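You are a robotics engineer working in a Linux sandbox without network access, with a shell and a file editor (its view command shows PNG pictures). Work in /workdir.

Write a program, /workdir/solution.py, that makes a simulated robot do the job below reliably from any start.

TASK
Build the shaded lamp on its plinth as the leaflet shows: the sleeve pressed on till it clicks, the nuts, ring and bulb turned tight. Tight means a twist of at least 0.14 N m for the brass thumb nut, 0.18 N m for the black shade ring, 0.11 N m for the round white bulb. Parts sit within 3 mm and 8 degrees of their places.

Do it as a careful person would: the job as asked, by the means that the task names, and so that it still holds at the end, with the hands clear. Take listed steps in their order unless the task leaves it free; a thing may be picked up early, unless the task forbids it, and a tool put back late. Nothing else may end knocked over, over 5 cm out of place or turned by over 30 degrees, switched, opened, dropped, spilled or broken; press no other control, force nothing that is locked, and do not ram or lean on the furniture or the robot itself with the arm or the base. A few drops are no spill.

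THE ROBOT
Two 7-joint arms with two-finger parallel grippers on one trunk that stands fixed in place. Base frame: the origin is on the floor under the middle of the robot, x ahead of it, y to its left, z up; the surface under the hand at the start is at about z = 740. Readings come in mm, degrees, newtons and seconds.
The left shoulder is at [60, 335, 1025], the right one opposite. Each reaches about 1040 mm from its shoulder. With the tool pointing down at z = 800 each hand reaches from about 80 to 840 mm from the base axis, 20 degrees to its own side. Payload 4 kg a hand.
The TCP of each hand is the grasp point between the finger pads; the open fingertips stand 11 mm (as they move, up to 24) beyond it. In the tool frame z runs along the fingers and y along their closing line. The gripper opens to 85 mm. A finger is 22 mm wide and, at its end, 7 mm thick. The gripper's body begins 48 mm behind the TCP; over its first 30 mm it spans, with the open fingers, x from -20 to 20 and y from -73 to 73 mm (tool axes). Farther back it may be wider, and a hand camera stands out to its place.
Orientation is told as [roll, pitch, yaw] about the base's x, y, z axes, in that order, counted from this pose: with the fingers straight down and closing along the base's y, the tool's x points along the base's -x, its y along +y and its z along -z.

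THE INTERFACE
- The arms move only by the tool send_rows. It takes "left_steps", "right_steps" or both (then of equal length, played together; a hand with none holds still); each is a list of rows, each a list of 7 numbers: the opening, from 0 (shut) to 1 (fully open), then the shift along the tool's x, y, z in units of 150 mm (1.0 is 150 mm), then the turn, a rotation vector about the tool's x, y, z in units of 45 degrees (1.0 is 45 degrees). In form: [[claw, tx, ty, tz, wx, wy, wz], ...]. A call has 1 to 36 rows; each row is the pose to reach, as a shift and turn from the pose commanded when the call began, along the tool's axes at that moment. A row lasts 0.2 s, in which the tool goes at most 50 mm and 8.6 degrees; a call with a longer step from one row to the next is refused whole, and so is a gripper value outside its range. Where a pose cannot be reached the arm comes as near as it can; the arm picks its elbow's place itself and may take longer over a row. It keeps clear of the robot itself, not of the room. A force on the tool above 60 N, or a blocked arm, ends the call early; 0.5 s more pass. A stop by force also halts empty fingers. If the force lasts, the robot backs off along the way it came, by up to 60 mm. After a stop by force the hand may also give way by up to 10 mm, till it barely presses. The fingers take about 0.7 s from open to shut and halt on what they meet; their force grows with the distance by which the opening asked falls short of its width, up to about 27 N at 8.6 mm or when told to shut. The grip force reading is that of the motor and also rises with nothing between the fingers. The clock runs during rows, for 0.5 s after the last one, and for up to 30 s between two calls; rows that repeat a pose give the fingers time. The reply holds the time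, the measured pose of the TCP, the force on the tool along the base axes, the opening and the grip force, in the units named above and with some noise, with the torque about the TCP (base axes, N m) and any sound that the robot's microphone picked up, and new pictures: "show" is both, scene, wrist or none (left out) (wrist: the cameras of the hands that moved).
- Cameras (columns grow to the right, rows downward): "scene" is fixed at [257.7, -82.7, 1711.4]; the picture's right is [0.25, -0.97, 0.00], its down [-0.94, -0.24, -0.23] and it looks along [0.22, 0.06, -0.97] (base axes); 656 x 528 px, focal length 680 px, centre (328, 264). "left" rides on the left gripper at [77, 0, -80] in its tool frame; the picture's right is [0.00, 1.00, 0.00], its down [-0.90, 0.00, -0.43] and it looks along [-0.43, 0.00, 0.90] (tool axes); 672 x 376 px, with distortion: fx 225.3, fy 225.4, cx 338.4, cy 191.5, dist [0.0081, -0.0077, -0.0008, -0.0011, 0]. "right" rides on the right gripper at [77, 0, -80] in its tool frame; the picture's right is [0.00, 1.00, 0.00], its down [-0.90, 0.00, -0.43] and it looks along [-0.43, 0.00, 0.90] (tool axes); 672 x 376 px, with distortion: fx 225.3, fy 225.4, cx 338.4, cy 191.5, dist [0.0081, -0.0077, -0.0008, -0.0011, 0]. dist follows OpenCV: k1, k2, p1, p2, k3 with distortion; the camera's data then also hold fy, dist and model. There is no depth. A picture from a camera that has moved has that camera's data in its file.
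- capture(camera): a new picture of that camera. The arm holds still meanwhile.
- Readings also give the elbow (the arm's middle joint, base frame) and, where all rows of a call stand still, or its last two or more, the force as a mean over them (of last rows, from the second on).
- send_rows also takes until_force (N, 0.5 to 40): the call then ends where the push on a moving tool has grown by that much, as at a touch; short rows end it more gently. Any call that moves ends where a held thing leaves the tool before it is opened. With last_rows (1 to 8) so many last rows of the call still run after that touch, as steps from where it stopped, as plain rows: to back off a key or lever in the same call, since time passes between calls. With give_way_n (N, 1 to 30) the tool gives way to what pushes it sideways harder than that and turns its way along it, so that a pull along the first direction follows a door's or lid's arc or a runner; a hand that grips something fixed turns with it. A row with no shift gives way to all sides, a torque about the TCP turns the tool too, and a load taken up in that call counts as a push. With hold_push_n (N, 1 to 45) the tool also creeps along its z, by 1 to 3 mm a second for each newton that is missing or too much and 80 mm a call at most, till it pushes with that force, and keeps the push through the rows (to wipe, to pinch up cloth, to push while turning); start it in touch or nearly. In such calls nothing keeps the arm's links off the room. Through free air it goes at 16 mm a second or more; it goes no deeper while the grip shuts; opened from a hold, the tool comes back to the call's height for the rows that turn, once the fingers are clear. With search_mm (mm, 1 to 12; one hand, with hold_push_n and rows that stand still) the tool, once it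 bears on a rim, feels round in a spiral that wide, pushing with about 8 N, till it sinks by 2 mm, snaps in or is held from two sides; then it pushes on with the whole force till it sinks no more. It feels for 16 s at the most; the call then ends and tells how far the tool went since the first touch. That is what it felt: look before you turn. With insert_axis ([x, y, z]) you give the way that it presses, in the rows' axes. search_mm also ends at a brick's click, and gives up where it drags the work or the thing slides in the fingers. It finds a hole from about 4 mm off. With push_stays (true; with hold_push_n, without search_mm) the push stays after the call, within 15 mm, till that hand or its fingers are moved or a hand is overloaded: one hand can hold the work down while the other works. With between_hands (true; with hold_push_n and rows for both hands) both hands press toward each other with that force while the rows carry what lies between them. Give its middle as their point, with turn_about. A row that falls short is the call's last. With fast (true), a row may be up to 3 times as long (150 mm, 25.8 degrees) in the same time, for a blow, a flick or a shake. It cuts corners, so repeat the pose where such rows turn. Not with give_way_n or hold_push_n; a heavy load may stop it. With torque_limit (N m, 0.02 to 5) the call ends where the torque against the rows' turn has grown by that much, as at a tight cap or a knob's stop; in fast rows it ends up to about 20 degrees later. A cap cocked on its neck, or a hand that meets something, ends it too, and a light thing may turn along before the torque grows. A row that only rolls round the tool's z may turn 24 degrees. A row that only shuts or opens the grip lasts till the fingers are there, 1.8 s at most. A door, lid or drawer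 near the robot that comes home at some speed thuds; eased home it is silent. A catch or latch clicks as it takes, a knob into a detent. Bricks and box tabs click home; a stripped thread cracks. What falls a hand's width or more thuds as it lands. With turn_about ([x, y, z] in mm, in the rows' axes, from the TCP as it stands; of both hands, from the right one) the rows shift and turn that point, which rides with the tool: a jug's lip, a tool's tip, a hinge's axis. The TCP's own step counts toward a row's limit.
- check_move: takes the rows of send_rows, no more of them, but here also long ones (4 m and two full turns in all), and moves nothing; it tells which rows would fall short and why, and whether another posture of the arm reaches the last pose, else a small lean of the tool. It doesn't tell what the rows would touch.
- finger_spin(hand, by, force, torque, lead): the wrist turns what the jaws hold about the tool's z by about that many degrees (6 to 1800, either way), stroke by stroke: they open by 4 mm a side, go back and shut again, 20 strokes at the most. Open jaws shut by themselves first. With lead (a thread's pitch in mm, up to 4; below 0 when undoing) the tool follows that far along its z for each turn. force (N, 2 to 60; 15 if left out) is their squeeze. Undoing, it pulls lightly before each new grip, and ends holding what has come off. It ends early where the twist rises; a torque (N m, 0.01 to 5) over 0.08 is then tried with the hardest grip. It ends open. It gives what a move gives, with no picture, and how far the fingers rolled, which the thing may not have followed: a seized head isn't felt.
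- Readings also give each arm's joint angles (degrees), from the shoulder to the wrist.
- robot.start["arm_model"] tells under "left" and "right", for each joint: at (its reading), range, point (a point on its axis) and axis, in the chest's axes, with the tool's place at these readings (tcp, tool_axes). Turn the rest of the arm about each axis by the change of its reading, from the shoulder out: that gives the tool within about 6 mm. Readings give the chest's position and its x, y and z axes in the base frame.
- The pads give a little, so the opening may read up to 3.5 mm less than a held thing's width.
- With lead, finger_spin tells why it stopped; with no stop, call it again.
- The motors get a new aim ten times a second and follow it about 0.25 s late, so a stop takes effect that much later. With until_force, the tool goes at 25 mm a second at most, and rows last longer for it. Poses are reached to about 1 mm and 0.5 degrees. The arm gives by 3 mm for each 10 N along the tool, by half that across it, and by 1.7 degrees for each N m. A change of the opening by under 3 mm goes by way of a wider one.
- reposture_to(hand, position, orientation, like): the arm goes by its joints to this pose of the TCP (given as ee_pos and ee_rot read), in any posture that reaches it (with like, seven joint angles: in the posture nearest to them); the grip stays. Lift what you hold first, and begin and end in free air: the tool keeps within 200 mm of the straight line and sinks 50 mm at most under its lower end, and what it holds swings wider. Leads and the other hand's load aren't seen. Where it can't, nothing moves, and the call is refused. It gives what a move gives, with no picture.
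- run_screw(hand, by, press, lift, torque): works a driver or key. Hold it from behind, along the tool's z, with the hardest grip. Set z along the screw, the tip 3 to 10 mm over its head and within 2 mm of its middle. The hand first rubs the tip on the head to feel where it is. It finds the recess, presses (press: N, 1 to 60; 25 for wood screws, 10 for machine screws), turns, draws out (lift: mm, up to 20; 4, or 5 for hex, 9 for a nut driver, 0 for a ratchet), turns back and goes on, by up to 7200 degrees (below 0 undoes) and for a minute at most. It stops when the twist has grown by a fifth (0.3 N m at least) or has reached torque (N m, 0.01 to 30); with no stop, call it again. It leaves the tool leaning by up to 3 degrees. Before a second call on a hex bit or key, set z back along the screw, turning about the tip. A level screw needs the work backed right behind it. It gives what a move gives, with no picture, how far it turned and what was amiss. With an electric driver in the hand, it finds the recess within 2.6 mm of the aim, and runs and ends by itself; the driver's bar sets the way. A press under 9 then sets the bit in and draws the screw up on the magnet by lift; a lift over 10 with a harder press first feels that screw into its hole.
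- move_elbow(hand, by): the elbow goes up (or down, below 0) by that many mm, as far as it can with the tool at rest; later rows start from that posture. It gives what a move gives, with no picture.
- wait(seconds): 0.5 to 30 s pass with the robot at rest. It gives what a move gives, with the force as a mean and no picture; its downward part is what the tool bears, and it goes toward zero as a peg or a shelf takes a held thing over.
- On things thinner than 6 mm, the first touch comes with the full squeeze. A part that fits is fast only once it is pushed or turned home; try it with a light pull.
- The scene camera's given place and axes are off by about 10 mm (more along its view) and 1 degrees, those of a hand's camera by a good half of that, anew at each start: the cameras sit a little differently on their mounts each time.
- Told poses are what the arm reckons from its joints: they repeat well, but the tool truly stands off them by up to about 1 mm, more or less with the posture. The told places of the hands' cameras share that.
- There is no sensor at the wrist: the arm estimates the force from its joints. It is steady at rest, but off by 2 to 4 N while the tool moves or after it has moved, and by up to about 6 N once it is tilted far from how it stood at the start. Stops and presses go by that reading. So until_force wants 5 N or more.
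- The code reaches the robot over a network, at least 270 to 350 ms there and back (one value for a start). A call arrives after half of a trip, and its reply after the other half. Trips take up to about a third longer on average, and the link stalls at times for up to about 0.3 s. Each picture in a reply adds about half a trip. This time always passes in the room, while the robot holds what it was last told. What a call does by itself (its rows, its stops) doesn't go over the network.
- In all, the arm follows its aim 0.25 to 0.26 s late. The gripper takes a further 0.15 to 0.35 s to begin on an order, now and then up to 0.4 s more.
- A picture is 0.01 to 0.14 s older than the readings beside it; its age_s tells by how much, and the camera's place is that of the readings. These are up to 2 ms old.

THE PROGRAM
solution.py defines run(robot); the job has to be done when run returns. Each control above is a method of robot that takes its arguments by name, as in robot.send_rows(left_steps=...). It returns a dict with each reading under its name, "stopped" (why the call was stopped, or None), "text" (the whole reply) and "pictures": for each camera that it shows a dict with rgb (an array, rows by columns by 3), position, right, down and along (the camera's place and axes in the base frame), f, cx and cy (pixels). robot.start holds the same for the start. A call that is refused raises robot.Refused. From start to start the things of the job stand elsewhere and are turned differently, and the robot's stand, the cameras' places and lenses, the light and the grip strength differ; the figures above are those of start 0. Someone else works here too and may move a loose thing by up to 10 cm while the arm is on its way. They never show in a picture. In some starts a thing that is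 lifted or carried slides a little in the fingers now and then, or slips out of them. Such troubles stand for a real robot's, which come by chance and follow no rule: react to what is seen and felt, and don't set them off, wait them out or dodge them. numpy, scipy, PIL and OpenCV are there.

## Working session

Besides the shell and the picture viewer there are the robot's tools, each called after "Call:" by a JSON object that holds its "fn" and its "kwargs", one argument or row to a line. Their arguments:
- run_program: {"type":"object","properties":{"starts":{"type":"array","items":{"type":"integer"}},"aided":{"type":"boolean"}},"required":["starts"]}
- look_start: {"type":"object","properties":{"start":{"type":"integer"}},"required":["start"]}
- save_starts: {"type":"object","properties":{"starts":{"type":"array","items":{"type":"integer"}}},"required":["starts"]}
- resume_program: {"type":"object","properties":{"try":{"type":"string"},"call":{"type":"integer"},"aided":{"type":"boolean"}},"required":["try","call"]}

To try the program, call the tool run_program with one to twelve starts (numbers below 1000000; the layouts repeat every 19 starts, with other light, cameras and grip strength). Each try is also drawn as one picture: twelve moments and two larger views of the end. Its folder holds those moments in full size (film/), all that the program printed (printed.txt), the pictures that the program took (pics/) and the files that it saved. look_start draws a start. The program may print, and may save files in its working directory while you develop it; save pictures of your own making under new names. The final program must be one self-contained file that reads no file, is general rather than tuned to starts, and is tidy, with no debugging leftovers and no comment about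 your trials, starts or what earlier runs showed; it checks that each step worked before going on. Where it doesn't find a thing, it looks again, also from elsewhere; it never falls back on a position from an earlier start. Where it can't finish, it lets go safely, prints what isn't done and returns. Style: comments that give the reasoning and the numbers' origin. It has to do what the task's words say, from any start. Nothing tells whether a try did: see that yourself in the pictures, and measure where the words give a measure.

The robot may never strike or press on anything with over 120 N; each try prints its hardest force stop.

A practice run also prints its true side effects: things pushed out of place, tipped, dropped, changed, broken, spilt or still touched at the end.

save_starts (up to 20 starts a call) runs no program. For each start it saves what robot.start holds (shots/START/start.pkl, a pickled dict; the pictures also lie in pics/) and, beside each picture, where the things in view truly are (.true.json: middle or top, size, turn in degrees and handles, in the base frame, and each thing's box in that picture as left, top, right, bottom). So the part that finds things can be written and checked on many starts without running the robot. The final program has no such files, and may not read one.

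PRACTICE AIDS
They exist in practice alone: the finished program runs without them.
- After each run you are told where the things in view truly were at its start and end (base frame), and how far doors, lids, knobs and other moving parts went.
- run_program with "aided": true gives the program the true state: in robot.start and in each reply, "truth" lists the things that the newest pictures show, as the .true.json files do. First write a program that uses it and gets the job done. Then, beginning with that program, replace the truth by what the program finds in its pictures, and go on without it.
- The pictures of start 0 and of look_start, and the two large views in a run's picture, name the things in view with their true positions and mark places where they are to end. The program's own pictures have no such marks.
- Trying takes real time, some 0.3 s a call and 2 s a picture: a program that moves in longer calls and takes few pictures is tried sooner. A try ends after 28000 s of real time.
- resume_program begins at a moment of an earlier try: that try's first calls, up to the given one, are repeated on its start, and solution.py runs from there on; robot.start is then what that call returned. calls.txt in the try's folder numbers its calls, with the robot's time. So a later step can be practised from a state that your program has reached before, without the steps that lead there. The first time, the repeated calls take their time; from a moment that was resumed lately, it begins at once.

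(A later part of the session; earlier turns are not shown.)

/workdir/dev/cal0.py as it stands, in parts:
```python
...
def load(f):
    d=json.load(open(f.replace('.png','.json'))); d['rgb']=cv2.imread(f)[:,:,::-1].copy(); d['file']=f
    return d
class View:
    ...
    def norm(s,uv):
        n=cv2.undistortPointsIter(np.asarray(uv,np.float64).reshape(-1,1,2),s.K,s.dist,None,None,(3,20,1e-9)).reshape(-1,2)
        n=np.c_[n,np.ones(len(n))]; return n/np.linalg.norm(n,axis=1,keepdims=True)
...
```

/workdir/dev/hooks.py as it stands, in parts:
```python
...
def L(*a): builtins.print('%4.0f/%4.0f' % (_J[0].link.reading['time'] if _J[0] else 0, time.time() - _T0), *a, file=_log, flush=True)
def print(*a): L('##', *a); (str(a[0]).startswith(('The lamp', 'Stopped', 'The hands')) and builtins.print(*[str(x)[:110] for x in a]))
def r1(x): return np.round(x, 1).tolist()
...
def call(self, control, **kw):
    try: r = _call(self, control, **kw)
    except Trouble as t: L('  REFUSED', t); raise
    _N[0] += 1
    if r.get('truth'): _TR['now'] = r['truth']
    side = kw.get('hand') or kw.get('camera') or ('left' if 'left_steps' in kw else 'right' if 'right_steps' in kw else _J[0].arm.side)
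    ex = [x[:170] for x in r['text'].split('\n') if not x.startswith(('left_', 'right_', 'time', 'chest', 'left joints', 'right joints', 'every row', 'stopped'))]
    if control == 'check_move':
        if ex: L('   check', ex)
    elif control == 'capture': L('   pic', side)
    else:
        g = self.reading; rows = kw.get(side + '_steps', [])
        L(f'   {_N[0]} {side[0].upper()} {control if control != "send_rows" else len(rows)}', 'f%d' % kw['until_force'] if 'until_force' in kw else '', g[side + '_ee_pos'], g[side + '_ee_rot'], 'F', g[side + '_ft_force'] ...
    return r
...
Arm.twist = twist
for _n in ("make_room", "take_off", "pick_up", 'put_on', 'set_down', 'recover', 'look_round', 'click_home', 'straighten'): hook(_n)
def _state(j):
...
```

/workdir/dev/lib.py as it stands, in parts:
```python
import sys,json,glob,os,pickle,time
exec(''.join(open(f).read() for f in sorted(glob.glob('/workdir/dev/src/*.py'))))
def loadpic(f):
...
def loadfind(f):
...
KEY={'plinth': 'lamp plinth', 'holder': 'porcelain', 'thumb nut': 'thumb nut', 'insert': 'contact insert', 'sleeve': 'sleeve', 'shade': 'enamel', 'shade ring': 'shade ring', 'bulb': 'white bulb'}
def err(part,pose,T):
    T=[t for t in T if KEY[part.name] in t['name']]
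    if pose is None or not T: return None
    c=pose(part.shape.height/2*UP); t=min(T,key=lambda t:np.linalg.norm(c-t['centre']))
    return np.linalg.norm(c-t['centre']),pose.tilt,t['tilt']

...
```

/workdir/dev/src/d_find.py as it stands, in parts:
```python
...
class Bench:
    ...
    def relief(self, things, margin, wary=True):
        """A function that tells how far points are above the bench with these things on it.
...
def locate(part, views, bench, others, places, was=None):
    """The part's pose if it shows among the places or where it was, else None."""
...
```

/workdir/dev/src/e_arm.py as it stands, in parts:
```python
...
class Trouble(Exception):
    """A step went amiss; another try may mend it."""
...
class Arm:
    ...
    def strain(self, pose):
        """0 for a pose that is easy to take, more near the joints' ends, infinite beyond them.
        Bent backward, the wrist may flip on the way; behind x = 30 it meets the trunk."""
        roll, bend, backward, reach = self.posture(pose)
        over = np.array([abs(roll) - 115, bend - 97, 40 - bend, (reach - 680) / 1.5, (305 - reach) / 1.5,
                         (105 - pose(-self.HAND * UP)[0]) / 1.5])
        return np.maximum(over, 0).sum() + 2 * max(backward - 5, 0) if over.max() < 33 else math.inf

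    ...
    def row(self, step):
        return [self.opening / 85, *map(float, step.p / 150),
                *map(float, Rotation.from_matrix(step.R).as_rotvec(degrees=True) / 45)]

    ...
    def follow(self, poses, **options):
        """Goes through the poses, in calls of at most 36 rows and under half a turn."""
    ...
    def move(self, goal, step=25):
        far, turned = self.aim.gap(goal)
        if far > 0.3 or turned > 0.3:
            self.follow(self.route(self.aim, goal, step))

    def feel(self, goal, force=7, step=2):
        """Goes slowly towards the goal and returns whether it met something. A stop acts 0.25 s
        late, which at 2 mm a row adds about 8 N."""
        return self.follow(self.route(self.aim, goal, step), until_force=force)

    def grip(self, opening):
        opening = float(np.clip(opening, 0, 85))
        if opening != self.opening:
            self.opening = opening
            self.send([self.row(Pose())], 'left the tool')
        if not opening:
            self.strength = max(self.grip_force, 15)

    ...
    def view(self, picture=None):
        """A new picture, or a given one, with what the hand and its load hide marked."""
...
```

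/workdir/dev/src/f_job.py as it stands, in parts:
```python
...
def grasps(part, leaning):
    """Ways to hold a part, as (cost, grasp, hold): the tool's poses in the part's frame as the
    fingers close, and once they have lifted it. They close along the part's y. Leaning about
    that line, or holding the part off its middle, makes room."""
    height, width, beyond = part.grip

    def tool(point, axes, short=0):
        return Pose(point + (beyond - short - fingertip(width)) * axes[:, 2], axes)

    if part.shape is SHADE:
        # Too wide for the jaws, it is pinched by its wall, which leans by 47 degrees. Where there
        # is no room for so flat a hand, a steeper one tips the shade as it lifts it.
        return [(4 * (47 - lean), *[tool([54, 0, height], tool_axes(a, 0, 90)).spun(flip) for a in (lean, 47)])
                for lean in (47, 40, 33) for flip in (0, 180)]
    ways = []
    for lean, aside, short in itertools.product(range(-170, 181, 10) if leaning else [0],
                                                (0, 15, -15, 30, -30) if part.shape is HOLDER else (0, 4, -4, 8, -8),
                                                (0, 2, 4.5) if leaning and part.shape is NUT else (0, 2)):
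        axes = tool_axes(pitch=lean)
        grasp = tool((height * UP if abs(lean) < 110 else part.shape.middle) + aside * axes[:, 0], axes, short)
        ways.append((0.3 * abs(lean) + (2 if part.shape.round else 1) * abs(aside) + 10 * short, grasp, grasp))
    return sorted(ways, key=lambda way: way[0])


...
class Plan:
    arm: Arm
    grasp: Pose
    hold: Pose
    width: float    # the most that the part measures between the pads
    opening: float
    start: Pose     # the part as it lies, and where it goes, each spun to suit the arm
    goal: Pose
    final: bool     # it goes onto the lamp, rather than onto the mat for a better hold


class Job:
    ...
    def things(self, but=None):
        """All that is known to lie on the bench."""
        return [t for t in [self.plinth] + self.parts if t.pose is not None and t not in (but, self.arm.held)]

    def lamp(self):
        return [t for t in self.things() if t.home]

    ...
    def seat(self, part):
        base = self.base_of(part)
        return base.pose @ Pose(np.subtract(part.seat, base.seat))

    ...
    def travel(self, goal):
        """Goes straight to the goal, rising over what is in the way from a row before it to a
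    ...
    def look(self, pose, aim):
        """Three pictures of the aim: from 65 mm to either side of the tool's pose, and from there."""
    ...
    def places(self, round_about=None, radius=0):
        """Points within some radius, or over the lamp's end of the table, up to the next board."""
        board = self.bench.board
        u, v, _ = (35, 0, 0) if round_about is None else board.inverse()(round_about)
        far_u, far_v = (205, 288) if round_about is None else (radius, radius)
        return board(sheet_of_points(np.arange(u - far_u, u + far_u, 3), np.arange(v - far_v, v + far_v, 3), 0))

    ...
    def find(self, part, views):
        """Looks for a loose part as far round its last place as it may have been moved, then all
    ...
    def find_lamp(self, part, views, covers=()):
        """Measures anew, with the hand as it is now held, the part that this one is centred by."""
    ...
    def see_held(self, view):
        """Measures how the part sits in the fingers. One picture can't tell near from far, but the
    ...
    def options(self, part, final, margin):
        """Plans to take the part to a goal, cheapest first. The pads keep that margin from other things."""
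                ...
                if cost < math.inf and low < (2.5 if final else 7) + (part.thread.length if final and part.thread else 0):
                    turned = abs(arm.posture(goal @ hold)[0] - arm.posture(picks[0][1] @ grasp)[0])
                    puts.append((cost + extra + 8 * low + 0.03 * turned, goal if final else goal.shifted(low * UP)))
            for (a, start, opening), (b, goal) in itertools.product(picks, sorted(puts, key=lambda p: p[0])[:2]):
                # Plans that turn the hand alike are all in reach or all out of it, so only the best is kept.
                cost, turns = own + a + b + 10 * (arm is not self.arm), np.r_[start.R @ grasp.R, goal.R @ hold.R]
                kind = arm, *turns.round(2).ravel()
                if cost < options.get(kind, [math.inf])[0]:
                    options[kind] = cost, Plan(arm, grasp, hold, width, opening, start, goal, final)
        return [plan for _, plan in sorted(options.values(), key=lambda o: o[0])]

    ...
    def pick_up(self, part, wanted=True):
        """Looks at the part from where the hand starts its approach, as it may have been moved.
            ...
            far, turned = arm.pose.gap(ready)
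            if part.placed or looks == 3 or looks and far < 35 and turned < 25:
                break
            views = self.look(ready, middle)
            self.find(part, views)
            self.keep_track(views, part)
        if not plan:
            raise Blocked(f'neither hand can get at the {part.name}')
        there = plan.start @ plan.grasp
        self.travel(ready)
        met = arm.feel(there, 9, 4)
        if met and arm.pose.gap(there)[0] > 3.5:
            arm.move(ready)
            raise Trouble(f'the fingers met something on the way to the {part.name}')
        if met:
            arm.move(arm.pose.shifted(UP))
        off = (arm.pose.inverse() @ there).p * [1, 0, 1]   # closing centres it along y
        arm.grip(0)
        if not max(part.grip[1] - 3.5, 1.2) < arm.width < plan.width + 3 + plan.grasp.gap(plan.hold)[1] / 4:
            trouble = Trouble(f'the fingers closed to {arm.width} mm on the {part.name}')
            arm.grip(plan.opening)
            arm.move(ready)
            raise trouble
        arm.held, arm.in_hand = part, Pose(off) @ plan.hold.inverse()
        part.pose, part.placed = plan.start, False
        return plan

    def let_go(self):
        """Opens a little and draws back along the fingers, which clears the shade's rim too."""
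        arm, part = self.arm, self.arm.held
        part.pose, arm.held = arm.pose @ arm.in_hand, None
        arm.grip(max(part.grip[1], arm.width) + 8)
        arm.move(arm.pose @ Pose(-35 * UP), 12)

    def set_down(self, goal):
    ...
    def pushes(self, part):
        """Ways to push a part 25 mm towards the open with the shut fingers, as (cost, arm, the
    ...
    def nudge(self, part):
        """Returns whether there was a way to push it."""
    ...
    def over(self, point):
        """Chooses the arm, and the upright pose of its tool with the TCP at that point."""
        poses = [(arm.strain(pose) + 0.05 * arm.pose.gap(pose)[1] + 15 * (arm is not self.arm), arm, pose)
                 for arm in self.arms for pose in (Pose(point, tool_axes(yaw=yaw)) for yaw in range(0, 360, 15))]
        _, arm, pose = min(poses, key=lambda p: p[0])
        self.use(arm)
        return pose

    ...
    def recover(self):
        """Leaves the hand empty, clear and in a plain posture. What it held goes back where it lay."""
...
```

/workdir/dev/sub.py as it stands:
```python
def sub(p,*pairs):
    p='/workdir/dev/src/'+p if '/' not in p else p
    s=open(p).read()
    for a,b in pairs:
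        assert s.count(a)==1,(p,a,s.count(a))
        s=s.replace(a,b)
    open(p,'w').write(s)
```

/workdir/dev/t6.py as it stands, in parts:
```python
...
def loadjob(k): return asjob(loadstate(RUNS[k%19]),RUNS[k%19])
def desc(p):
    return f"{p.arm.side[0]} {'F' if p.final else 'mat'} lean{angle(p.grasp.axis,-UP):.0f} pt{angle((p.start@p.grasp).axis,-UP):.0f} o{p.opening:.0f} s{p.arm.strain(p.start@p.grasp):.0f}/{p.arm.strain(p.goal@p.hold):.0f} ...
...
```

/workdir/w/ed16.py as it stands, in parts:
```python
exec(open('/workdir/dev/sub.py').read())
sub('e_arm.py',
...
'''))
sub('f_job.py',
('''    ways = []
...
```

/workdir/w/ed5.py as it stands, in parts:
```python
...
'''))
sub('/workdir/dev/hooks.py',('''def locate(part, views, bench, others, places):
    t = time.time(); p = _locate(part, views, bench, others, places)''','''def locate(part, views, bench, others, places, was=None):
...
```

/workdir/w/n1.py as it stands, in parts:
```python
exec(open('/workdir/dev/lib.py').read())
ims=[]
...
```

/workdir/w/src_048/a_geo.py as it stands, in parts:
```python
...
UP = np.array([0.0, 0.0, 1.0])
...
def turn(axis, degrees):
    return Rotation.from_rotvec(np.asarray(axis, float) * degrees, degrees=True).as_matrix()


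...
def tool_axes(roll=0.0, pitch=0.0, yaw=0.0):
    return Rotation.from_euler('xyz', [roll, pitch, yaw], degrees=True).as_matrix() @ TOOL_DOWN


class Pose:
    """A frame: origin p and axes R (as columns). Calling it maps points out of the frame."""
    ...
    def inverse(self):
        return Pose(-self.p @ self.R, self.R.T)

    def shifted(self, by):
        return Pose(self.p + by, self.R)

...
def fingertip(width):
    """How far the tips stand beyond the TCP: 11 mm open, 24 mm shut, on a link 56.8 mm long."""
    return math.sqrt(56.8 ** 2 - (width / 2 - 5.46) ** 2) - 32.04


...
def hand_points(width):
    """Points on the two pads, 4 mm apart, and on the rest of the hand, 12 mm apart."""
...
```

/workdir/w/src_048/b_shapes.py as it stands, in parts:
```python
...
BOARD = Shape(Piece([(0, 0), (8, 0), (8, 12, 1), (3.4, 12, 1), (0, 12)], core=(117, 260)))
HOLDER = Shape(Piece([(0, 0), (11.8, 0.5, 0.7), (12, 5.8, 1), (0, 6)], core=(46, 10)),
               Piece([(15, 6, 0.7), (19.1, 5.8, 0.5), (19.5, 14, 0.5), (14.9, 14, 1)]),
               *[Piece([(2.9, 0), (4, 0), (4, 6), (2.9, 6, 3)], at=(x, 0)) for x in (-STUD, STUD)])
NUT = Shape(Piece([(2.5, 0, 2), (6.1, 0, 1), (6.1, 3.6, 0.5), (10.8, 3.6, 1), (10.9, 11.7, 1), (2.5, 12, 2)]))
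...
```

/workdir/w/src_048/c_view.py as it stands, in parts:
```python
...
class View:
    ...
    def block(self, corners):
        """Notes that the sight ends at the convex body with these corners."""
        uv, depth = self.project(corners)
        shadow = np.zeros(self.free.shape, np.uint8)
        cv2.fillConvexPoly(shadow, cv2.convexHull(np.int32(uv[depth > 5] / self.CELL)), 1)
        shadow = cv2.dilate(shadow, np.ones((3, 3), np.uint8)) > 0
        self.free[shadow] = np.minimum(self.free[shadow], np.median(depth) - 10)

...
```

```bash
cd /workdir && cat > w/t8c.py <<'E'
import sys
src=sys.argv[1]
exec(open('/workdir/dev/lib.py').read().replace('/workdir/dev/src/',src+'/'))
fs=sorted(glob.glob('/workdir/runs/04[5678]*/find_*.pkl')+glob.glob('/workdir/runs/032*/find_*.pkl'))
out={}
for f in fs:
    d=pickle.load(open(f,'rb'))
    j,p,V,T=loadfind(f); was,p.pose=p.pose,None
    if was is None: continue
    t=min([t for t in T if KEY[p.name] in t['name']] or [dict(centre=[0,0,0],tilt=-1)],key=lambda t:np.linalg.norm(was(p.shape.middle)-t['centre']))
    if not 5<t['tilt']<170: continue
    pose=locate(p,V,j.bench,j.things(),j.places(was(p.shape.middle),130),was); e=err(p,pose,T)
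    out[f]=(p.name,e)
pickle.dump(out,open(sys.argv[2],'wb'))
E
python w/t8c.py /workdir/w/src_048 w/e_old.pkl & python w/t8c.py /workdir/dev/src w/e_new.pkl; wait; python - <<'E'
import pickle,numpy as np
a,b=[pickle.load(open(f'/workdir/w/e_{k}.pkl','rb')) for k in('old','new')]
for name in sorted({v[0] for v in a.values()}):
    K=[k for k in a if a[k][0]==name and a[k][1] and b[k][1] and a[k][1][0]<8]
    A,B=np.array([a[k][1] for k in K]),np.array([b[k][1] for k in K])
    ch=abs(A[:,0]-B[:,0])>1e-6
    print(name,len(K),ch.sum(),'pos',A[ch,0].mean().round(2),B[ch,0].mean().round(2),'tilt',abs(A[ch,1]-A[ch,2]).mean().round(1),abs(B[ch,1]-B[ch,2]).mean().round(1),'worse',[(k[14:],A[i].round(1).tolist(),B[i].round(1).tolist()) for i,k in enumerate(K) if B[i,0]>A[i,0]+1])
E
```

```text
bulb 12 9 pos 1.69 1.53 tilt 1.3 1.7 worse []
holder 24 3 pos 1.81 1.68 tilt 6.6 5.5 worse []
insert 20 5 pos 1.33 1.0 tilt 1.0 1.4 worse []
shade ring 16 4 pos 1.6 1.63 tilt 0.7 1.2 worse []
sleeve 18 2 pos 2.25 1.14 tilt 1.3 0.5 worse []
thumb nut 85 21 pos 1.98 1.11 tilt 4.1 4.3 worse []
```

```bash
cd /workdir && cat > w/t11.py <<'E'
__name__='x'
exec(open('/workdir/dev/t6.py').read())
import collections
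rng=np.random.default_rng(int(sys.argv[1])); cnt=collections.Counter(); t0=time.time()
CASES=[(1,90),(1,0),(1,180),(3,90),(3,0),(1,90),(3,180),(4,96),(6,0),(1,0),(7,79)]
for it in range(int(sys.argv[2])):
    st=rng.integers(19); job=loadjob(st); i,tilt=CASES[it%len(CASES)]; part=job.parts[i]
    for p in job.parts[:i]: p.pose=job.seat(p); p.home=True
    rel=job.bench.relief(job.things(part),0,False); near=job.bench.relief(job.lamp(),3,False); b=job.plinth.pose.p
    for _ in range(3000):
        c=b+rng.uniform(-1,1,3)*[120,120,0]; R=turn(UP,rng.uniform(0,360))@turn([0,1,0],tilt)
        c[2]=752-((part.shape.rims-part.shape.middle)@R[2]).min(); pose=Pose(c-R@part.shape.middle,R)
        if rel(pose(part.shape.skin)).min()>-.6 and abs(rel(np.r_[c[:2],752]))<.5 and near(pose(part.shape.skin)).min()<-3: break
    else: continue
    part.pose=pose; s=''; loc=job.bench.board.inverse()(c).round()[:2]
    for k in range(3):
        for margin,final in itertools.product((1.5,-2),(False,) if part.shape is NUT and part.pose.tilt>12 else (True,False)):
            o=job.options(part,final,margin)
            if o: break
        if o: s+=' '+desc(o[0])+f' g{o[0].grasp.p.round()}'+('!' if margin<0 else ''); break
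        t=time.time(); P=sorted(job.pushes(part),key=lambda p:p[0])
        if not P: s+=' NOPUSH'; break
        c_,arm,start,shift=P[0]; B=job.bench.board
        s+=f' push({time.time()-t:.0f}s n{len(P)} c{c_:.0f} from {B.inverse()(start.p-fingertip(0)*UP).round()} by {(shift@B.R).round()})'; part.pose=part.pose.shifted(.8*shift)
    cnt[part.name,tilt,(k,margin) if o else 'FAIL']+=1
    if not o or k or margin<0: print(st,part.name,tilt,loc,(R[:,2]@job.bench.board.R).round(1),s,flush=True)
print(sorted(cnt.items(),key=str),'%.0fs'%(time.time()-t0))
E
timeout 500 python w/t11.py 1 44 > w/t6a.txt 2>&1 & timeout 500 python w/t11.py 2 44 > w/t6b.txt 2>&1; wait; cat w/t6a.txt w/t6b.txt
```

```text
8 thumb nut 90 [-12. -58.] [-0.  1.  0.]  l mat lean90 pt30 o30 s0/0 gt90 g[-25.   0.   4.]!
18 thumb nut 90 [-15.  54.] [ 0.2 -1.   0. ]  l mat lean90 pt30 o40 s0/0 gt90 g[25.  0.  8.]!
11 thumb nut 180 [-12.  47.] [ 0. -0. -1.]  r mat lean140 pt40 o40 s0/6 gt100 g[ 13.   0. -16.]!
14 insert 90 [124.  41.] [ 0.2  1.  -0. ]  push(0s n36 c-23 from [124.  17.  13.] by [ 0. 30. -0.]) l mat lean70 pt25 o36 s9/0 gt15 g[-19.   0.  25.]
[(('bulb', 79, (0, 1.5)), 4), (('insert', 0, (0, 1.5)), 4), (('insert', 180, (0, 1.5)), 4), (('insert', 90, (0, 1.5)), 3), (('insert', 90, (1, 1.5)), 1), (('shade ring', 0, (0, 1.5)), 4), (('sleeve', 96, (0, 1.5)), 4), (('thumb nut', 0, (0, 1.5)), 8), (('thumb nut', 180, (0, -2)), 1), (('thumb nut', 180, (0, 1.5)), 3), (('thumb nut', 90, (0, -2)), 2), (('thumb nut', 90, (0, 1.5)), 6)] 231s
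0 bulb 79 [124. -67.] [0.7 0.7 0.2]  push(0s n36 c-20 from [133. -33.  37.] by [ -8. -29.   0.]) r mat lean90 pt19 o62 s0/0 gt90 g[12.  0. 52.]
[(('bulb', 79, (0, 1.5)), 3), (('bulb', 79, (1, 1.5)), 1), (('insert', 0, (0, 1.5)), 4), (('insert', 180, (0, 1.5)), 4), (('insert', 90, (0, 1.5)), 4), (('shade ring', 0, (0, 1.5)), 4), (('sleeve', 96, (0, 1.5)), 4), (('thumb nut', 0, (0, 1.5)), 8), (('thumb nut', 180, (0, 1.5)), 4), (('thumb nut', 90, (0, 1.5)), 8)] 219s
```

```bash
cd /workdir && cat > w/ed17.py <<'E'
exec(open('/workdir/dev/sub.py').read())
sub('f_job.py',
('''    ways = []
    for lean, aside, short in itertools.product(range(-170, 181, 10) if leaning else [0],
                                                (0, 15, -15, 30, -30) if part.shape is HOLDER else (0, 4, -4, 8, -8),
                                                (0, 2, 4.5) if leaning and part.shape is NUT else (0, 2)):
        axes = tool_axes(pitch=lean)
''','''    ways = list(itertools.product(range(-170, 181, 10) if leaning else [0],
                                  (0, 15, -15, 30, -30) if part.shape is HOLDER else (0, 4, -4, 8, -8), (0, 2)))
    ways += [(0, 0, 5)] * (leaning and part.shape is NUT)      # by its very top, out of the holder's cup
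    for k, (lean, aside, short) in enumerate(ways):
        axes = tool_axes(pitch=lean)
'''),
('''        ways.append((0.3 * abs(lean) + (2 if part.shape.round else 1) * abs(aside) + 10 * short, grasp, grasp))
''','''        ways[k] = 0.3 * abs(lean) + (2 if part.shape.round else 1) * abs(aside) + 10 * short, grasp, grasp
'''),
('''    final: bool     # it goes onto the lamp, rather than onto the mat for a better hold
''','''    final: bool     # it goes onto the lamp, rather than onto the mat for a better hold
    cramped: bool   # the fingers brush past its neighbours
'''),
("start, goal, final)\n        return [plan","start, goal, final, margin < 0)\n        return [plan"),
('''        there = plan.start @ plan.grasp
        self.travel(ready)
''','''        there, miss = plan.start @ plan.grasp, Blocked if plan.cramped else Trouble
        self.travel(ready)
'''),
('''            raise Trouble(f'the fingers met something on the way to the {part.name}')
        if met:''','''            raise miss(f'the fingers met something on the way to the {part.name}')
        if met:'''),
("trouble = Trouble(f'the fingers closed to","trouble = miss(f'the fingers closed to"))
sub('/workdir/dev/hooks.py',('"make_room", ','"make_room", "nudge", '))
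E
python w/ed17.py
cat > dev/x_nut.py <<'E'

# ---- experiments: 5xxx stir, 6xxx nudge
_ST = int(re.findall(r'\d+', os.getcwd())[-1]); _SC = _ST // 1000 % 10; _RNG = np.random.default_rng(_ST)
class Done(Exception): pass
def see(self, part):
    m = part.pose(part.shape.middle); pose = self.over(m + 90 * UP); self.arm.grip(85)
    self.find(part, self.look(pose, m)); L('SEEN', part.name, r1(self.bench.board.inverse()(part.pose(part.shape.middle))), round(part.pose.tilt))
def nudges(self):
    B = self.bench.board
    order = sorted(self.parts[1:3], key=lambda p: -p.pose.tilt)[:1] + [self.parts[3]] + sorted(self.parts[1:3], key=lambda p: -p.pose.tilt)[1:]
    for k, part in enumerate(order):
        try:
            plan = self.pick_up(part, False); arm = self.arm; best = []
            for yaw in range(0, 360, 5):
                R = turn(UP, yaw) @ plan.start.R if plan.start.tilt > 70 else B.R @ turn(UP, yaw)
                y = (R @ arm.in_hand.inverse().R)[:, 1]
                rim = (part.shape.rims - part.shape.middle) @ R.T @ B.R
                c = B([-rim[:, 0].max() - 2, (56 if k % 2 else -56), BOARD.height - rim[:, 2].min()])
                goal = Pose(c - R @ part.shape.middle, R); tool = goal @ arm.in_hand.inverse()
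                gap = self.bench.relief(self.things(), 0)(tool(np.vstack(hand_points(30)))).min()
                best.append((arm.strain(tool) + 100 * abs(y @ B.R[:, 0]) + 20 * max(-gap, 0), goal))
            c, goal = min(best, key=lambda b: b[0]); L('GOAL', round(c))
            self.set_down(goal); see(self, part)
            L('NUDGE', self.nudge(part)); see(self, part)
            self.set_down(self.pick_up(part, False).goal)
        except Trouble as t:
            L('XX', t); self.recover()
def stirs(self, part):
    for _ in range(3):
        plan = self.pick_up(part)
        if plan.final: break
        self.set_down(plan.goal)
    arm = self.arm; level = part.thread.length
    def tool(h, x=0, y=0): return Pose(self.seat(part).p + [x, y, h], plan.goal.R) @ arm.in_hand.inverse()
    def left(): return round((arm.pose @ arm.in_hand).p[2] - self.seat(part).p[2] - level, 1)
    views = self.look(tool(part.entry + 18), self.seat(part).p); self.see_held(views[-1]); views[-1].block((arm.pose @ arm.in_hand)(part.shape.rims)); self.find_lamp(part, views)
    for n, r in enumerate([0, 0, 1.5, 1.5, 1.5, 2.2, 2.2, 2.2, 2.2, 2.2, 2.2, 2.8, 2.8, 2.8, 2.8, 0, 0]):
        a = _RNG.uniform(0, 6.28); x, y = r * math.cos(a), r * math.sin(a); t0 = self.link.reading['time']
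        arm.move(tool(part.entry + 4, x, y)); arm.feel(tool(level - 2.5, x, y), 6); l0 = left(); p0 = arm.pose.p
        if (n + _ST) % 2:
            how = 'search'; rep = arm.link('send_rows', **{arm.side + '_steps': [arm.row(Pose())] * 3}, hold_push_n=7, search_mm=3); arm.aim = arm.pose
        else:
            how = 'spiral'; c = Pose(arm.pose.p - 3 * UP, arm.aim.R)
            arm.follow([c.shifted(turn(UP, a) @ [min(1 + a / 220, 2.8) * (a < 800), 0, 0]) for a in range(0, 811, 30)])
        L('STIR', how, 'r', r, 'left', l0, '->', left(), 'xy', r1((arm.pose.p - tool(0).p)[:2]), 'from', r1((p0 - tool(0).p)[:2]), 'F', self.link.reading[arm.side + '_ft_force'], 'dt', round(self.link.reading['time'] - t0))
        arm.move(arm.pose.shifted(8 * UP), 4); arm.move(tool(part.entry + 12))
        v = arm.view(); self.see_held(v)
    arm.feel(tool(level - 2.5), 6, 3); self.let_go()
_mount2 = Job.mount
def mount(self, part):
    if part.shape is NUT:
        nudges(self) if _SC == 6 else stirs(self, part)
        raise Done
    _mount2(self, part)
_build = Job.build
def build(self):
    try: _build(self)
    except Done: self.parts[-1].home = True; L('DONE')
Job.mount, Job.build = mount, build
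E
dev/mk.sh dev/hooks.py dev/x_few.py dev/x_nut.py; python -c "
for s in range(5000,5019): print(s,s%19,end='; ')
print()
for s in range(6000,6019): print(s,s%19,end='; ')"
```

```text
1917 solution.py
5000 3; 5001 4; 5002 5; 5003 6; 5004 7; 5005 8; 5006 9; 5007 10; 5008 11; 5009 12; 5010 13; 5011 14; 5012 15; 5013 16; 5014 17; 5015 18; 5016 0; 5017 1; 5018 2; 
6000 15; 6001 16; 6002 17; 6003 18; 6004 0; 6005 1; 6006 2; 6007 3; 6008 4; 6009 5; 6010 6; 6011 7; 6012 8; 6013 9; 6014 10; 6015 11; 6016 12; 6017 13; 6018 14; 
```

Call:
{"fn": "run_program", "kwargs": {
  "starts": [5016,5017,6009,6008],
  "aided": true
}}

```text
start 5016: the program ran to its end; ended at 439 s after 188 calls; force stops 0; side effects: none; picture: runs/049_start5016/film.png
truly, at the start (base frame, mm): porcelain lamp holder middle [600.0, 183.0, 759.0], turned -74.0 degrees; contact insert middle [500.0, 200.0, 761.0], turned -132.0 degrees; enamel lamp shade middle [581.0, -222.0, 763.0], turned -104.0 degrees; brass thumb nut middle [374.0, 177.0, 746.0], turned 19.0 degrees; brass thumb nut middle [477.0, -153.0, 758.0], turned -45.0 degrees; black holder sleeve middle [431.0, 95.0, 772.0], turned -157.0 degrees; black shade ring middle [440.0, -29.0, 758.0], turned 110.0 degrees; round white bulb middle [462.0, -290.0, 791.0], turned -141.0 degrees; orange pin keeper middle [535.0, -363.0, 758.0], turned -90.0 degrees; green circuit board middle [465.0, -425.0, 766.0], turned -90.0 degrees; flat mains blade middle [545.0, -421.0, 766.0], turned -90.0 degrees; flat mains blade middle [545.0, -459.0, 766.0], turned -90.0 degrees; lamp plinth middle [575.0, -40.0, 769.0], turned -90.0 degrees; shaded lamp work board middle [525.0, -40.0, 757.0], turned -90.0 degrees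; night light back shell middle [541.0, -555.0, 783.0], turned -90.0 degrees; night light work board middle [500.0, -555.0, 759.0], turned -90.0 degrees
truly, at the end (base frame, mm): porcelain lamp holder middle [574.0, -40.0, 781.0], turned -90.0 degrees; contact insert middle [517.0, 119.0, 761.0], turned -135.0 degrees; enamel lamp shade middle [581.0, -222.0, 763.0], turned -104.0 degrees; brass thumb nut middle [574.0, -86.0, 791.0], turned 83.0 degrees; brass thumb nut middle [477.0, -153.0, 758.0], turned -45.0 degrees; black holder sleeve middle [431.0, 95.0, 772.0], turned -157.0 degrees; black shade ring middle [440.0, -29.0, 758.0], turned 110.0 degrees; round white bulb middle [462.0, -290.0, 791.0], turned -141.0 degrees; green circuit board middle [465.0, -425.0, 766.0], turned -90.0 degrees; flat mains blade middle [545.0, -421.0, 766.0], turned -90.0 degrees; flat mains blade middle [545.0, -459.0, 766.0], turned -90.0 degrees; black panda ear middle [424.0, -605.0, 763.0], turned -90.0 degrees; night light back shell middle [541.0, -555.0, 783.0], turned -90.0 degrees; orange pin keeper middle [535.0, -363.0, 758.0], turned -90.0 degrees; night light work board middle [500.0, -555.0, 759.0], turned -90.0 degrees; panda eye middle [478.0, -635.0, 761.0], turned -90.0 degrees
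The lamp is built.

start 5017: the program ran to its end; ended at 436 s after 187 calls; force stops 0; side effects: none; picture: runs/049_start5017/film.png
truly, at the start (base frame, mm): porcelain lamp holder middle [450.0, 145.0, 759.0], turned -90.0 degrees; contact insert middle [450.0, -142.0, 761.0], turned 151.0 degrees; enamel lamp shade middle [425.0, -235.0, 763.0], turned -90.0 degrees; brass thumb nut middle [256.0, 24.0, 758.0], turned 5.0 degrees; brass thumb nut middle [224.0, 88.0, 746.0], turned -16.0 degrees; black holder sleeve middle [329.0, 15.0, 772.0], turned 80.0 degrees; black shade ring middle [304.0, -120.0, 758.0], turned 71.0 degrees; round white bulb middle [255.0, -271.0, 791.0], turned 162.0 degrees; orange pin keeper middle [385.0, -363.0, 758.0], turned -90.0 degrees; flat mains blade middle [395.0, -421.0, 766.0], turned -90.0 degrees; flat mains blade middle [395.0, -459.0, 766.0], turned -90.0 degrees; green circuit board middle [315.0, -425.0, 766.0], turned -90.0 degrees; shaded lamp leaflet middle [653.0, -53.0, 873.0], turned -91.0 degrees; lamp plinth middle [425.0, -40.0, 769.0], turned -90.0 degrees; night light leaflet middle [604.0, -555.0, 873.0], turned -90.0 degrees; shaded lamp work board middle [375.0, -40.0, 757.0], turned -90.0 degrees
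truly, at the end (base frame, mm): porcelain lamp holder middle [425.0, -39.0, 781.0], turned -89.0 degrees; contact insert middle [452.0, -149.0, 761.0], turned 152.0 degrees; enamel lamp shade middle [425.0, -235.0, 763.0], turned -90.0 degrees; brass thumb nut middle [256.0, 24.0, 758.0], turned 5.0 degrees; brass thumb nut middle [451.0, -126.0, 762.0], turned 35.0 degrees; black holder sleeve middle [329.0, 15.0, 772.0], turned 80.0 degrees; black shade ring middle [304.0, -120.0, 758.0], turned 71.0 degrees; round white bulb middle [255.0, -271.0, 791.0], turned 162.0 degrees; flat mains blade middle [395.0, -459.0, 766.0], turned -90.0 degrees; flat mains blade middle [395.0, -421.0, 766.0], turned -90.0 degrees; night light back shell middle [391.0, -555.0, 783.0], turned -90.0 degrees; green circuit board middle [315.0, -425.0, 766.0], turned -90.0 degrees; orange pin keeper middle [385.0, -363.0, 758.0], turned -90.0 degrees; night light work board middle [350.0, -555.0, 759.0], turned -90.0 degrees; night light leaflet middle [604.0, -555.0, 873.0], turned -90.0 degrees; black panda ear middle [274.0, -605.0, 763.0], turned -90.0 degrees
The lamp is built.

start 6009: the program ran to its end; ended at 464 s after 233 calls; force stops 0; side effects: none; picture: runs/049_start6009/film.png
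truly, at the start (base frame, mm): porcelain lamp holder middle [550.0, 145.0, 759.0], turned -90.0 degrees; contact insert middle [331.0, -11.0, 749.0], turned -27.0 degrees; enamel lamp shade middle [525.0, -235.0, 763.0], turned -90.0 degrees; brass thumb nut middle [610.0, 71.0, 750.0], turned 85.0 degrees; brass thumb nut middle [437.0, -48.0, 758.0], turned 51.0 degrees; black holder sleeve middle [404.0, 210.0, 772.0], turned -166.0 degrees; black shade ring middle [480.0, 73.0, 758.0], turned 95.0 degrees; round white bulb middle [334.0, -152.0, 779.0], turned -42.0 degrees; orange pin keeper middle [485.0, -363.0, 758.0], turned -90.0 degrees; lamp plinth middle [525.0, -40.0, 769.0], turned -90.0 degrees; shaded lamp work board middle [475.0, -40.0, 757.0], turned -90.0 degrees; flat mains blade middle [495.0, -421.0, 766.0], turned -90.0 degrees; shaded lamp leaflet middle [753.0, -65.0, 873.0], turned -92.0 degrees; green circuit board middle [415.0, -425.0, 766.0], turned -90.0 degrees; flat mains blade middle [495.0, -459.0, 766.0], turned -90.0 degrees; night light back shell middle [491.0, -555.0, 783.0], turned -90.0 degrees
truly, at the end (base frame, mm): porcelain lamp holder middle [525.0, -40.0, 781.0], turned -90.0 degrees; contact insert middle [424.0, -106.0, 761.0], turned -21.0 degrees; enamel lamp shade middle [525.0, -235.0, 763.0], turned -90.0 degrees; brass thumb nut middle [425.0, 14.0, 758.0], turned -98.0 degrees; brass thumb nut middle [415.0, -39.0, 758.0], turned 54.0 degrees; black holder sleeve middle [404.0, 210.0, 772.0], turned -166.0 degrees; black shade ring middle [480.0, 73.0, 758.0], turned 95.0 degrees; round white bulb middle [334.0, -152.0, 779.0], turned -42.0 degrees; green circuit board middle [415.0, -425.0, 766.0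], turned -90.0 degrees; flat mains blade middle [495.0, -421.0, 766.0], turned -90.0 degrees; flat mains blade middle [495.0, -459.0, 766.0], turned -90.0 degrees; night light back shell middle [491.0, -555.0, 783.0], turned -90.0 degrees; orange pin keeper middle [485.0, -363.0, 758.0], turned -90.0 degrees; black panda ear middle [374.0, -605.0, 763.0], turned -90.0 degrees; night light work board middle [450.0, -555.0, 759.0], turned -90.0 degrees; panda eye middle [428.0, -635.0, 761.0], turned -90.0 degrees
The lamp is built.

start 6008: the program ran to its end; ended at 462 s after 223 calls; force stops 0; side effects: none; picture: runs/049_start6008/film.png
truly, at the start (base frame, mm): porcelain lamp holder middle [438.0, 322.0, 759.0], turned -180.0 degrees; contact insert middle [329.0, 37.0, 761.0], turned -88.0 degrees; enamel lamp shade middle [411.0, -116.0, 763.0], turned -170.0 degrees; brass thumb nut middle [297.0, 231.0, 758.0], turned -101.0 degrees; brass thumb nut middle [217.0, 197.0, 750.0], turned 140.0 degrees; black holder sleeve middle [310.0, 299.0, 772.0], turned 20.0 degrees; black shade ring middle [263.0, 46.0, 758.0], turned -84.0 degrees; round white bulb middle [237.0, -47.0, 779.0], turned -15.0 degrees; shaded lamp leaflet middle [641.0, 59.0, 873.0], turned -85.0 degrees; lamp plinth middle [425.0, 60.0, 769.0], turned -90.0 degrees; shaded lamp work board middle [375.0, 60.0, 757.0], turned -90.0 degrees; orange pin keeper middle [385.0, -263.0, 758.0], turned -90.0 degrees; flat mains blade middle [395.0, -321.0, 766.0], turned -90.0 degrees; flat mains blade middle [395.0, -359.0, 766.0], turned -90.0 degrees; green circuit board middle [315.0, -325.0, 766.0], turned -90.0 degrees
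truly, at the end (base frame, mm): porcelain lamp holder middle [425.0, 60.0, 781.0], turned 90.0 degrees; contact insert middle [315.0, 101.0, 761.0], turned 64.0 degrees; enamel lamp shade middle [411.0, -116.0, 763.0], turned -170.0 degrees; brass thumb nut middle [364.0, 2.0, 758.0], turned 144.0 degrees; brass thumb nut middle [365.0, -30.0, 762.0], turned 93.0 degrees; black holder sleeve middle [310.0, 299.0, 772.0], turned 20.0 degrees; black shade ring middle [263.0, 46.0, 758.0], turned -84.0 degrees; round white bulb middle [236.0, -47.0, 779.0], turned -14.0 degrees; night light back shell middle [391.0, -455.0, 783.0], turned -90.0 degrees; flat mains blade middle [395.0, -359.0, 766.0], turned -90.0 degrees; flat mains blade middle [395.0, -321.0, 766.0], turned -90.0 degrees; night light work board middle [350.0, -455.0, 759.0], turned -90.0 degrees; panda eye middle [328.0, -535.0, 761.0], turned -90.0 degrees; black panda ear middle [274.0, -505.0, 763.0], turned -90.0 degrees; night light leaflet middle [604.0, -455.0, 873.0], turned -90.0 degrees; green circuit board middle [315.0, -325.0, 766.0], turned -90.0 degrees
The lamp is built.
```

```bash
cd /workdir && for s in 5016 5017; do echo $s; grep -E "STIR|see_held| ! " runs/049_start$s/log.txt | sed -E 's/^ *([0-9]+)\/ *[0-9]+ +/\1 /; s/shares.*\| err/err/' | cut -c1-170; done; for s in 6008 6009; do echo $s; grep -E "GOAL|SEEN|NUDGE|XX| ! |##" runs/049_start$s/log.txt | cut -c1-200; done
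```

```text
5016
113 > see_held
113 < see_held moved [0.1, 0.1, 0.1] 0.0deg err [0.7, 0.4, 1.0] true tilt 0
154 > see_held
154 < see_held moved [-0.0, -0.0, -0.3] 0.0deg err [1.0, 0.2, 1.7] true tilt 1
164 STIR spiral r 0 left 0.5 -> 0.6 xy [0.7, -0.7] from [0.1, -0.0] F [1.9, 1.8, 3.8] dt 10
167 > see_held
167 < see_held moved [-0.0, 0.1, -0.4] 0.0deg err [0.5, 0.4, 0.5] true tilt 2
187 STIR search r 0 left 1.0 -> 0.2 xy [0.1, 0.7] from [0.2, 0.2] F [4.4, -2.4, 6.4] dt 20
190 > see_held
190 < see_held moved [0.0, -0.0, -0.5] 0.0deg err [0.6, 0.5, 0.2] true tilt 0
199 STIR spiral r 1.5 left 2.6 -> -1.0 xy [-3.1, 8.8] from [-1.6, 4.8] F [1.9, 1.8, 2.2] dt 10
202 > see_held
202 < see_held moved [-0.0, 0.1, -0.5] 0.0deg err [0.6, 0.6, 0.9] true tilt 3
222 STIR search r 1.5 left 3.1 -> -0.2 xy [-11.0, 3.5] from [-2.4, 2.9] F [2.7, 1.7, 8.4] dt 21
224 > see_held
224 < see_held moved [-0.0, -0.0, -2.6] 0.0deg err [-1.0, -0.3, 2.4] true tilt 2
234 STIR spiral r 1.5 left 5.7 -> 5.6 xy [-3.2, 0.1] from [-3.1, -0.3] F [3.6, 1.4, 2.9] dt 9
236 > see_held
236 < see_held moved [-0.0, 0.0, 0.0] 0.0deg err [-0.3, -1.2, 2.8] true tilt 2
257 STIR search r 2.2 left 3.3 -> 2.2 xy [-1.5, -2.5] from [-1.0, -1.1] F [7.2, 5.1, 6.3] dt 21
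259 > see_held
259 < see_held moved [-0.0, -0.1, -0.6] 0.0deg err [-1.4, -1.7, 3.3] true tilt 1
269 STIR spiral r 2.2 left 5.0 -> 2.2 xy [-10.4, -10.0] from [-4.3, -6.1] F [1.4, 1.5, 1.8] dt 10
271 > see_held
271 < see_held moved [-0.0, -0.0, 0.0] 0.0deg err [-1.3, -2.1, 3.1] true tilt 1
292 STIR search r 2.2 left 2.2 -> -2.2 xy [-10.1, -7.1] from [-8.4, -4.9] F [2.5, 2.1, 5.8] dt 21
294 > see_held
294 < see_held moved [-0.0, -0.0, -0.1] 0.0deg err [-1.2, -1.4, 2.5] true tilt 0
303 STIR spiral r 2.2 left 4.9 -> 2.7 xy [-1.4, -0.7] from [-0.9, 1.5] F [4.7, -3.5, 1.5] dt 9
306 > see_held
306 < see_held moved [-0.0, 0.1, -0.2] 0.0deg err [-0.3, -1.6, 3.0] true tilt 0
317 STIR search r 2.2 left 2.7 -> 2.1 xy [0.3, -1.7] from [-0.5, -1.4] F [-1.0, 2.5, 1.2] dt 12
320 > see_held
320 < see_held moved [-0.0, 0.1, -0.7] 0.0deg err [-1.1, -0.7, 2.7] true tilt 0
329 STIR spiral r 2.2 left 2.9 -> 2.7 xy [0.8, -1.8] from [0.7, -1.8] F [-2.0, 2.2, 7.4] dt 10
332 > see_held
332 < see_held moved [-0.0, -0.1, -0.2] 0.0deg err [-0.5, -1.4, 2.7] true tilt 1
344 STIR search r 2.8 left 5.0 -> -1.7 xy [8.0, 9.6] from [0.9, 2.5] F [0.8, 0.4, 2.1] dt 12
346 > see_held
346 < see_held moved [-0.0, -0.0, -0.7] 0.0deg err [-0.6, -1.6, 2.7] true tilt 3
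356 STIR spiral r 2.8 left 5.6 -> 3.0 xy [-0.3, -1.5] from [-1.5, -2.4] F [1.7, 3.1, 1.4] dt 10
358 > see_held
358 < see_held moved [-0.0, 0.0, 0.2] 0.0deg err [-1.0, -1.6, 2.9] true tilt 0
379 STIR search r 2.8 left 3.0 -> 2.2 xy [-1.2, -2.6] from [0.0, -2.5] F [1.8, 4.7, 7.1] dt 21
381 > see_held
381 < see_held moved [-0.0, -0.0, -0.7] 0.0deg err [-0.4, -1.5, 3.0] true tilt 1
391 STIR spiral r 2.8 left 4.9 -> 5.2 xy [-5.8, -2.7] from [-4.6, -0.9] F [1.5, 1.4, 4.8] dt 9
393 > see_held
393 < see_held moved [-0.0, -0.0, -0.0] 0.0deg err [-0.8, -1.5, 2.4] true tilt 0
414 STIR search r 0 left 2.9 -> 1.9 xy [-0.7, -2.2] from [-1.2, -1.6] F [5.0, 3.6, 6.6] dt 21
416 > see_held
416 < see_held moved [-0.0, 0.1, -0.7] 0.0deg err [-1.1, -0.6, 1.8] true tilt 0
426 STIR spiral r 0 left 2.2 -> 2.4 xy [-2.3, -2.8] from [-2.2, -2.4] F [4.7, 4.1, 6.5] dt 9
428 > see_held
428 < see_held moved [-0.0, 0.0, -1.1] 0.0deg err [-1.2, -1.5, 2.9] true tilt 0
5017
117 > see_held
117 < see_held moved [-0.0, 0.3, 0.2] 0.0deg err [0.2, -0.0, 0.3] true tilt 0
160 > see_held
160 < see_held moved [0.0, 0.3, 0.8] 0.0deg err [0.2, -0.9, -0.6] true tilt 0
171 STIR search r 0 left -0.6 -> -1.2 xy [0.7, 1.3] from [0.2, -0.0] F [-0.8, 1.2, -0.3] dt 11
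174 > see_held
174 < see_held moved [-0.0, 0.1, -2.8] 0.0deg err [0.1, 0.7, 2.3] true tilt 1
184 STIR spiral r 0 left 1.7 -> 1.5 xy [1.2, 0.5] from [0.7, 0.4] F [-0.5, 0.4, 5.3] dt 10
186 > see_held
186 < see_held moved [-0.0, -0.0, 0.1] 0.0deg err [0.2, 0.6, 1.8] true tilt 1
199 STIR search r 1.5 left 3.6 -> 1.0 xy [-0.4, 1.0] from [-1.2, -0.5] F [-0.1, 2.3, -0.3] dt 12
201 > see_held
201 < see_held moved [-0.0, -0.1, -0.3] 0.0deg err [0.1, 0.9, 1.1] true tilt 1
211 STIR spiral r 1.5 left 1.6 -> 1.4 xy [0.0, -0.1] from [-0.8, -0.5] F [0.5, 1.5, 5.3] dt 10
214 > see_held
214 < see_held moved [-0.0, 0.0, -0.1] 0.0deg err [0.0, 0.6, 1.6] true tilt 1
235 STIR search r 1.5 left 1.3 -> 0.3 xy [1.0, -0.4] from [-0.9, -0.3] F [1.9, 5.1, 5.1] dt 21
239 > see_held
239 < see_held moved [-0.0, 0.0, -1.2] 0.0deg err [0.5, 1.4, 1.3] true tilt 0
248 STIR spiral r 2.2 left 3.8 -> 0.4 xy [-5.6, -9.9] from [-3.7, -5.3] F [-0.5, 0.4, -2.1] dt 10
251 > see_held
251 < see_held moved [-0.0, -0.0, -0.0] 0.0deg err [0.0, 1.1, 1.5] true tilt 0
266 STIR search r 2.2 left 3.7 -> 0.3 xy [-10.4, 2.0] from [-3.5, -4.3] F [-3.6, 0.2, 5.7] dt 15
268 > see_held
268 < see_held moved [-0.0, 0.1, -0.1] 0.0deg err [0.9, 0.2, 1.8] true tilt 1
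278 STIR spiral r 2.2 left 4.0 -> 3.7 xy [8.7, 0.4] from [4.0, 0.7] F [2.1, 1.2, 4.9] dt 10
281 > see_held
281 < see_held moved [-0.0, -0.1, -0.0] 0.0deg err [-0.0, 0.6, 1.6] true tilt 1
297 STIR search r 2.2 left 3.8 -> 0.6 xy [1.5, -0.5] from [2.0, -2.4] F [-0.4, 2.7, -1.5] dt 16
300 > see_held
300 < see_held moved [-0.0, -0.0, -0.7] 0.0deg err [-0.4, 0.3, 1.0] true tilt 1
310 STIR spiral r 2.2 left 3.6 -> 1.1 xy [-1.1, 0.4] from [-2.4, -0.0] F [2.6, 2.9, 1.0] dt 10
312 > see_held
312 < see_held moved [-0.0, 0.0, -0.2] 0.0deg err [0.7, 0.5, 2.1] true tilt 1
324 STIR search r 2.2 left 3.6 -> 1.2 xy [-0.3, 0.5] from [2.0, 1.3] F [0.1, 1.6, -0.7] dt 12
326 > see_held
326 < see_held moved [-0.0, 0.1, -0.1] 0.0deg err [0.3, 0.4, 1.9] true tilt 0
336 STIR spiral r 2.8 left 3.4 -> 1.3 xy [-1.0, 0.2] from [-3.5, -0.3] F [3.7, 1.0, 0.9] dt 10
339 > see_held
339 < see_held moved [-0.0, -0.0, 0.0] 0.0deg err [0.5, 0.5, 1.8] true tilt 1
356 STIR search r 2.8 left 3.4 -> 0.6 xy [-0.9, 0.4] from [0.7, 2.7] F [1.1, 1.2, -0.9] dt 17
358 > see_held
358 < see_held moved [-0.0, 0.0, -0.2] 0.0deg err [-0.0, 0.1, 1.2] true tilt 1
368 STIR spiral r 2.8 left 3.0 -> 0.8 xy [1.0, -1.1] from [1.9, -2.3] F [-2.1, 2.5, 1.9] dt 10
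371 > see_held
371 < see_held moved [-0.0, -0.0, -0.2] 0.0deg err [-0.2, 0.1, 0.6] true tilt 0
387 STIR search r 2.8 left 3.1 -> 0.2 xy [0.9, 0.4] from [-2.2, 1.3] F [0.6, 0.5, -0.7] dt 16
389 > see_held
389 < see_held moved [-0.0, -0.0, -0.6] 0.0deg err [0.5, -0.4, 0.5] true tilt 1
400 STIR spiral r 0 left 1.0 -> 0.7 xy [1.5, 0.4] from [0.7, 0.2] F [0.5, -0.5, 5.4] dt 10
402 > see_held
402 < see_held moved [-0.0, 0.1, -0.1] 0.0deg err [0.1, 0.6, 0.5] true tilt 1
424 STIR search r 0 left 0.6 -> 0.1 xy [1.4, 0.7] from [-0.0, 0.6] F [-5.7, 4.6, 5.6] dt 21
426 > see_held
426 < see_held moved [0.0, 0.0, -1.3] 0.0deg err [0.7, 0.8, 1.9] true tilt 0
6008
 130/ 217 ## The holder is on.
 167/ 270 GOAL 18
 186/ 295 SEEN thumb nut [-9.9, -55.8, 22.8] 91
 206/ 319 NUDGE True
 214/ 330 SEEN thumb nut [-9.0, -83.1, 21.9] 91
 252/ 380  ! pick_up the fingers met something on the way to the thumb nut
 252/ 380 XX the fingers met something on the way to the thumb nut
 287/ 418 GOAL 13
 307/ 450 SEEN insert [-16.0, 56.3, 21.0] 0
 329/ 476 NUDGE True
 337/ 487 SEEN insert [-8.6, 82.7, 20.9] 0
 386/ 546 GOAL 323
 406/ 573 SEEN thumb nut [-14.0, -55.7, 18.1] 0
 406/ 573 NUDGE False
 413/ 583 SEEN thumb nut [-14.4, -56.1, 18.1] 0
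 446/ 631  ! pick_up the fingers closed to 0.0 mm on the thumb nut
 446/ 631 XX the fingers closed to 0.0 mm on the thumb nut
 460/ 643 ## The lamp is built.
6009
 125/ 211 ## The holder is on.
 154/ 249 GOAL 28
 175/ 278 SEEN thumb nut [-9.4, -56.4, 22.8] 91
 196/ 303 NUDGE True
 203/ 314 SEEN thumb nut [-9.5, -85.1, 21.7] 90
 275/ 407 GOAL 9
 293/ 436 SEEN insert [-16.2, 55.4, 21.0] 0
 310/ 456 NUDGE True
 317/ 469 SEEN insert [-22.5, 83.1, 21.0] 0
 382/ 556 GOAL 110
 400/ 583 SEEN thumb nut [-12.5, -55.5, 18.0] 0
 421/ 607 NUDGE True
 428/ 618 SEEN thumb nut [-5.6, -82.5, 18.1] 0
 460/ 660 ## The lamp is built.
```

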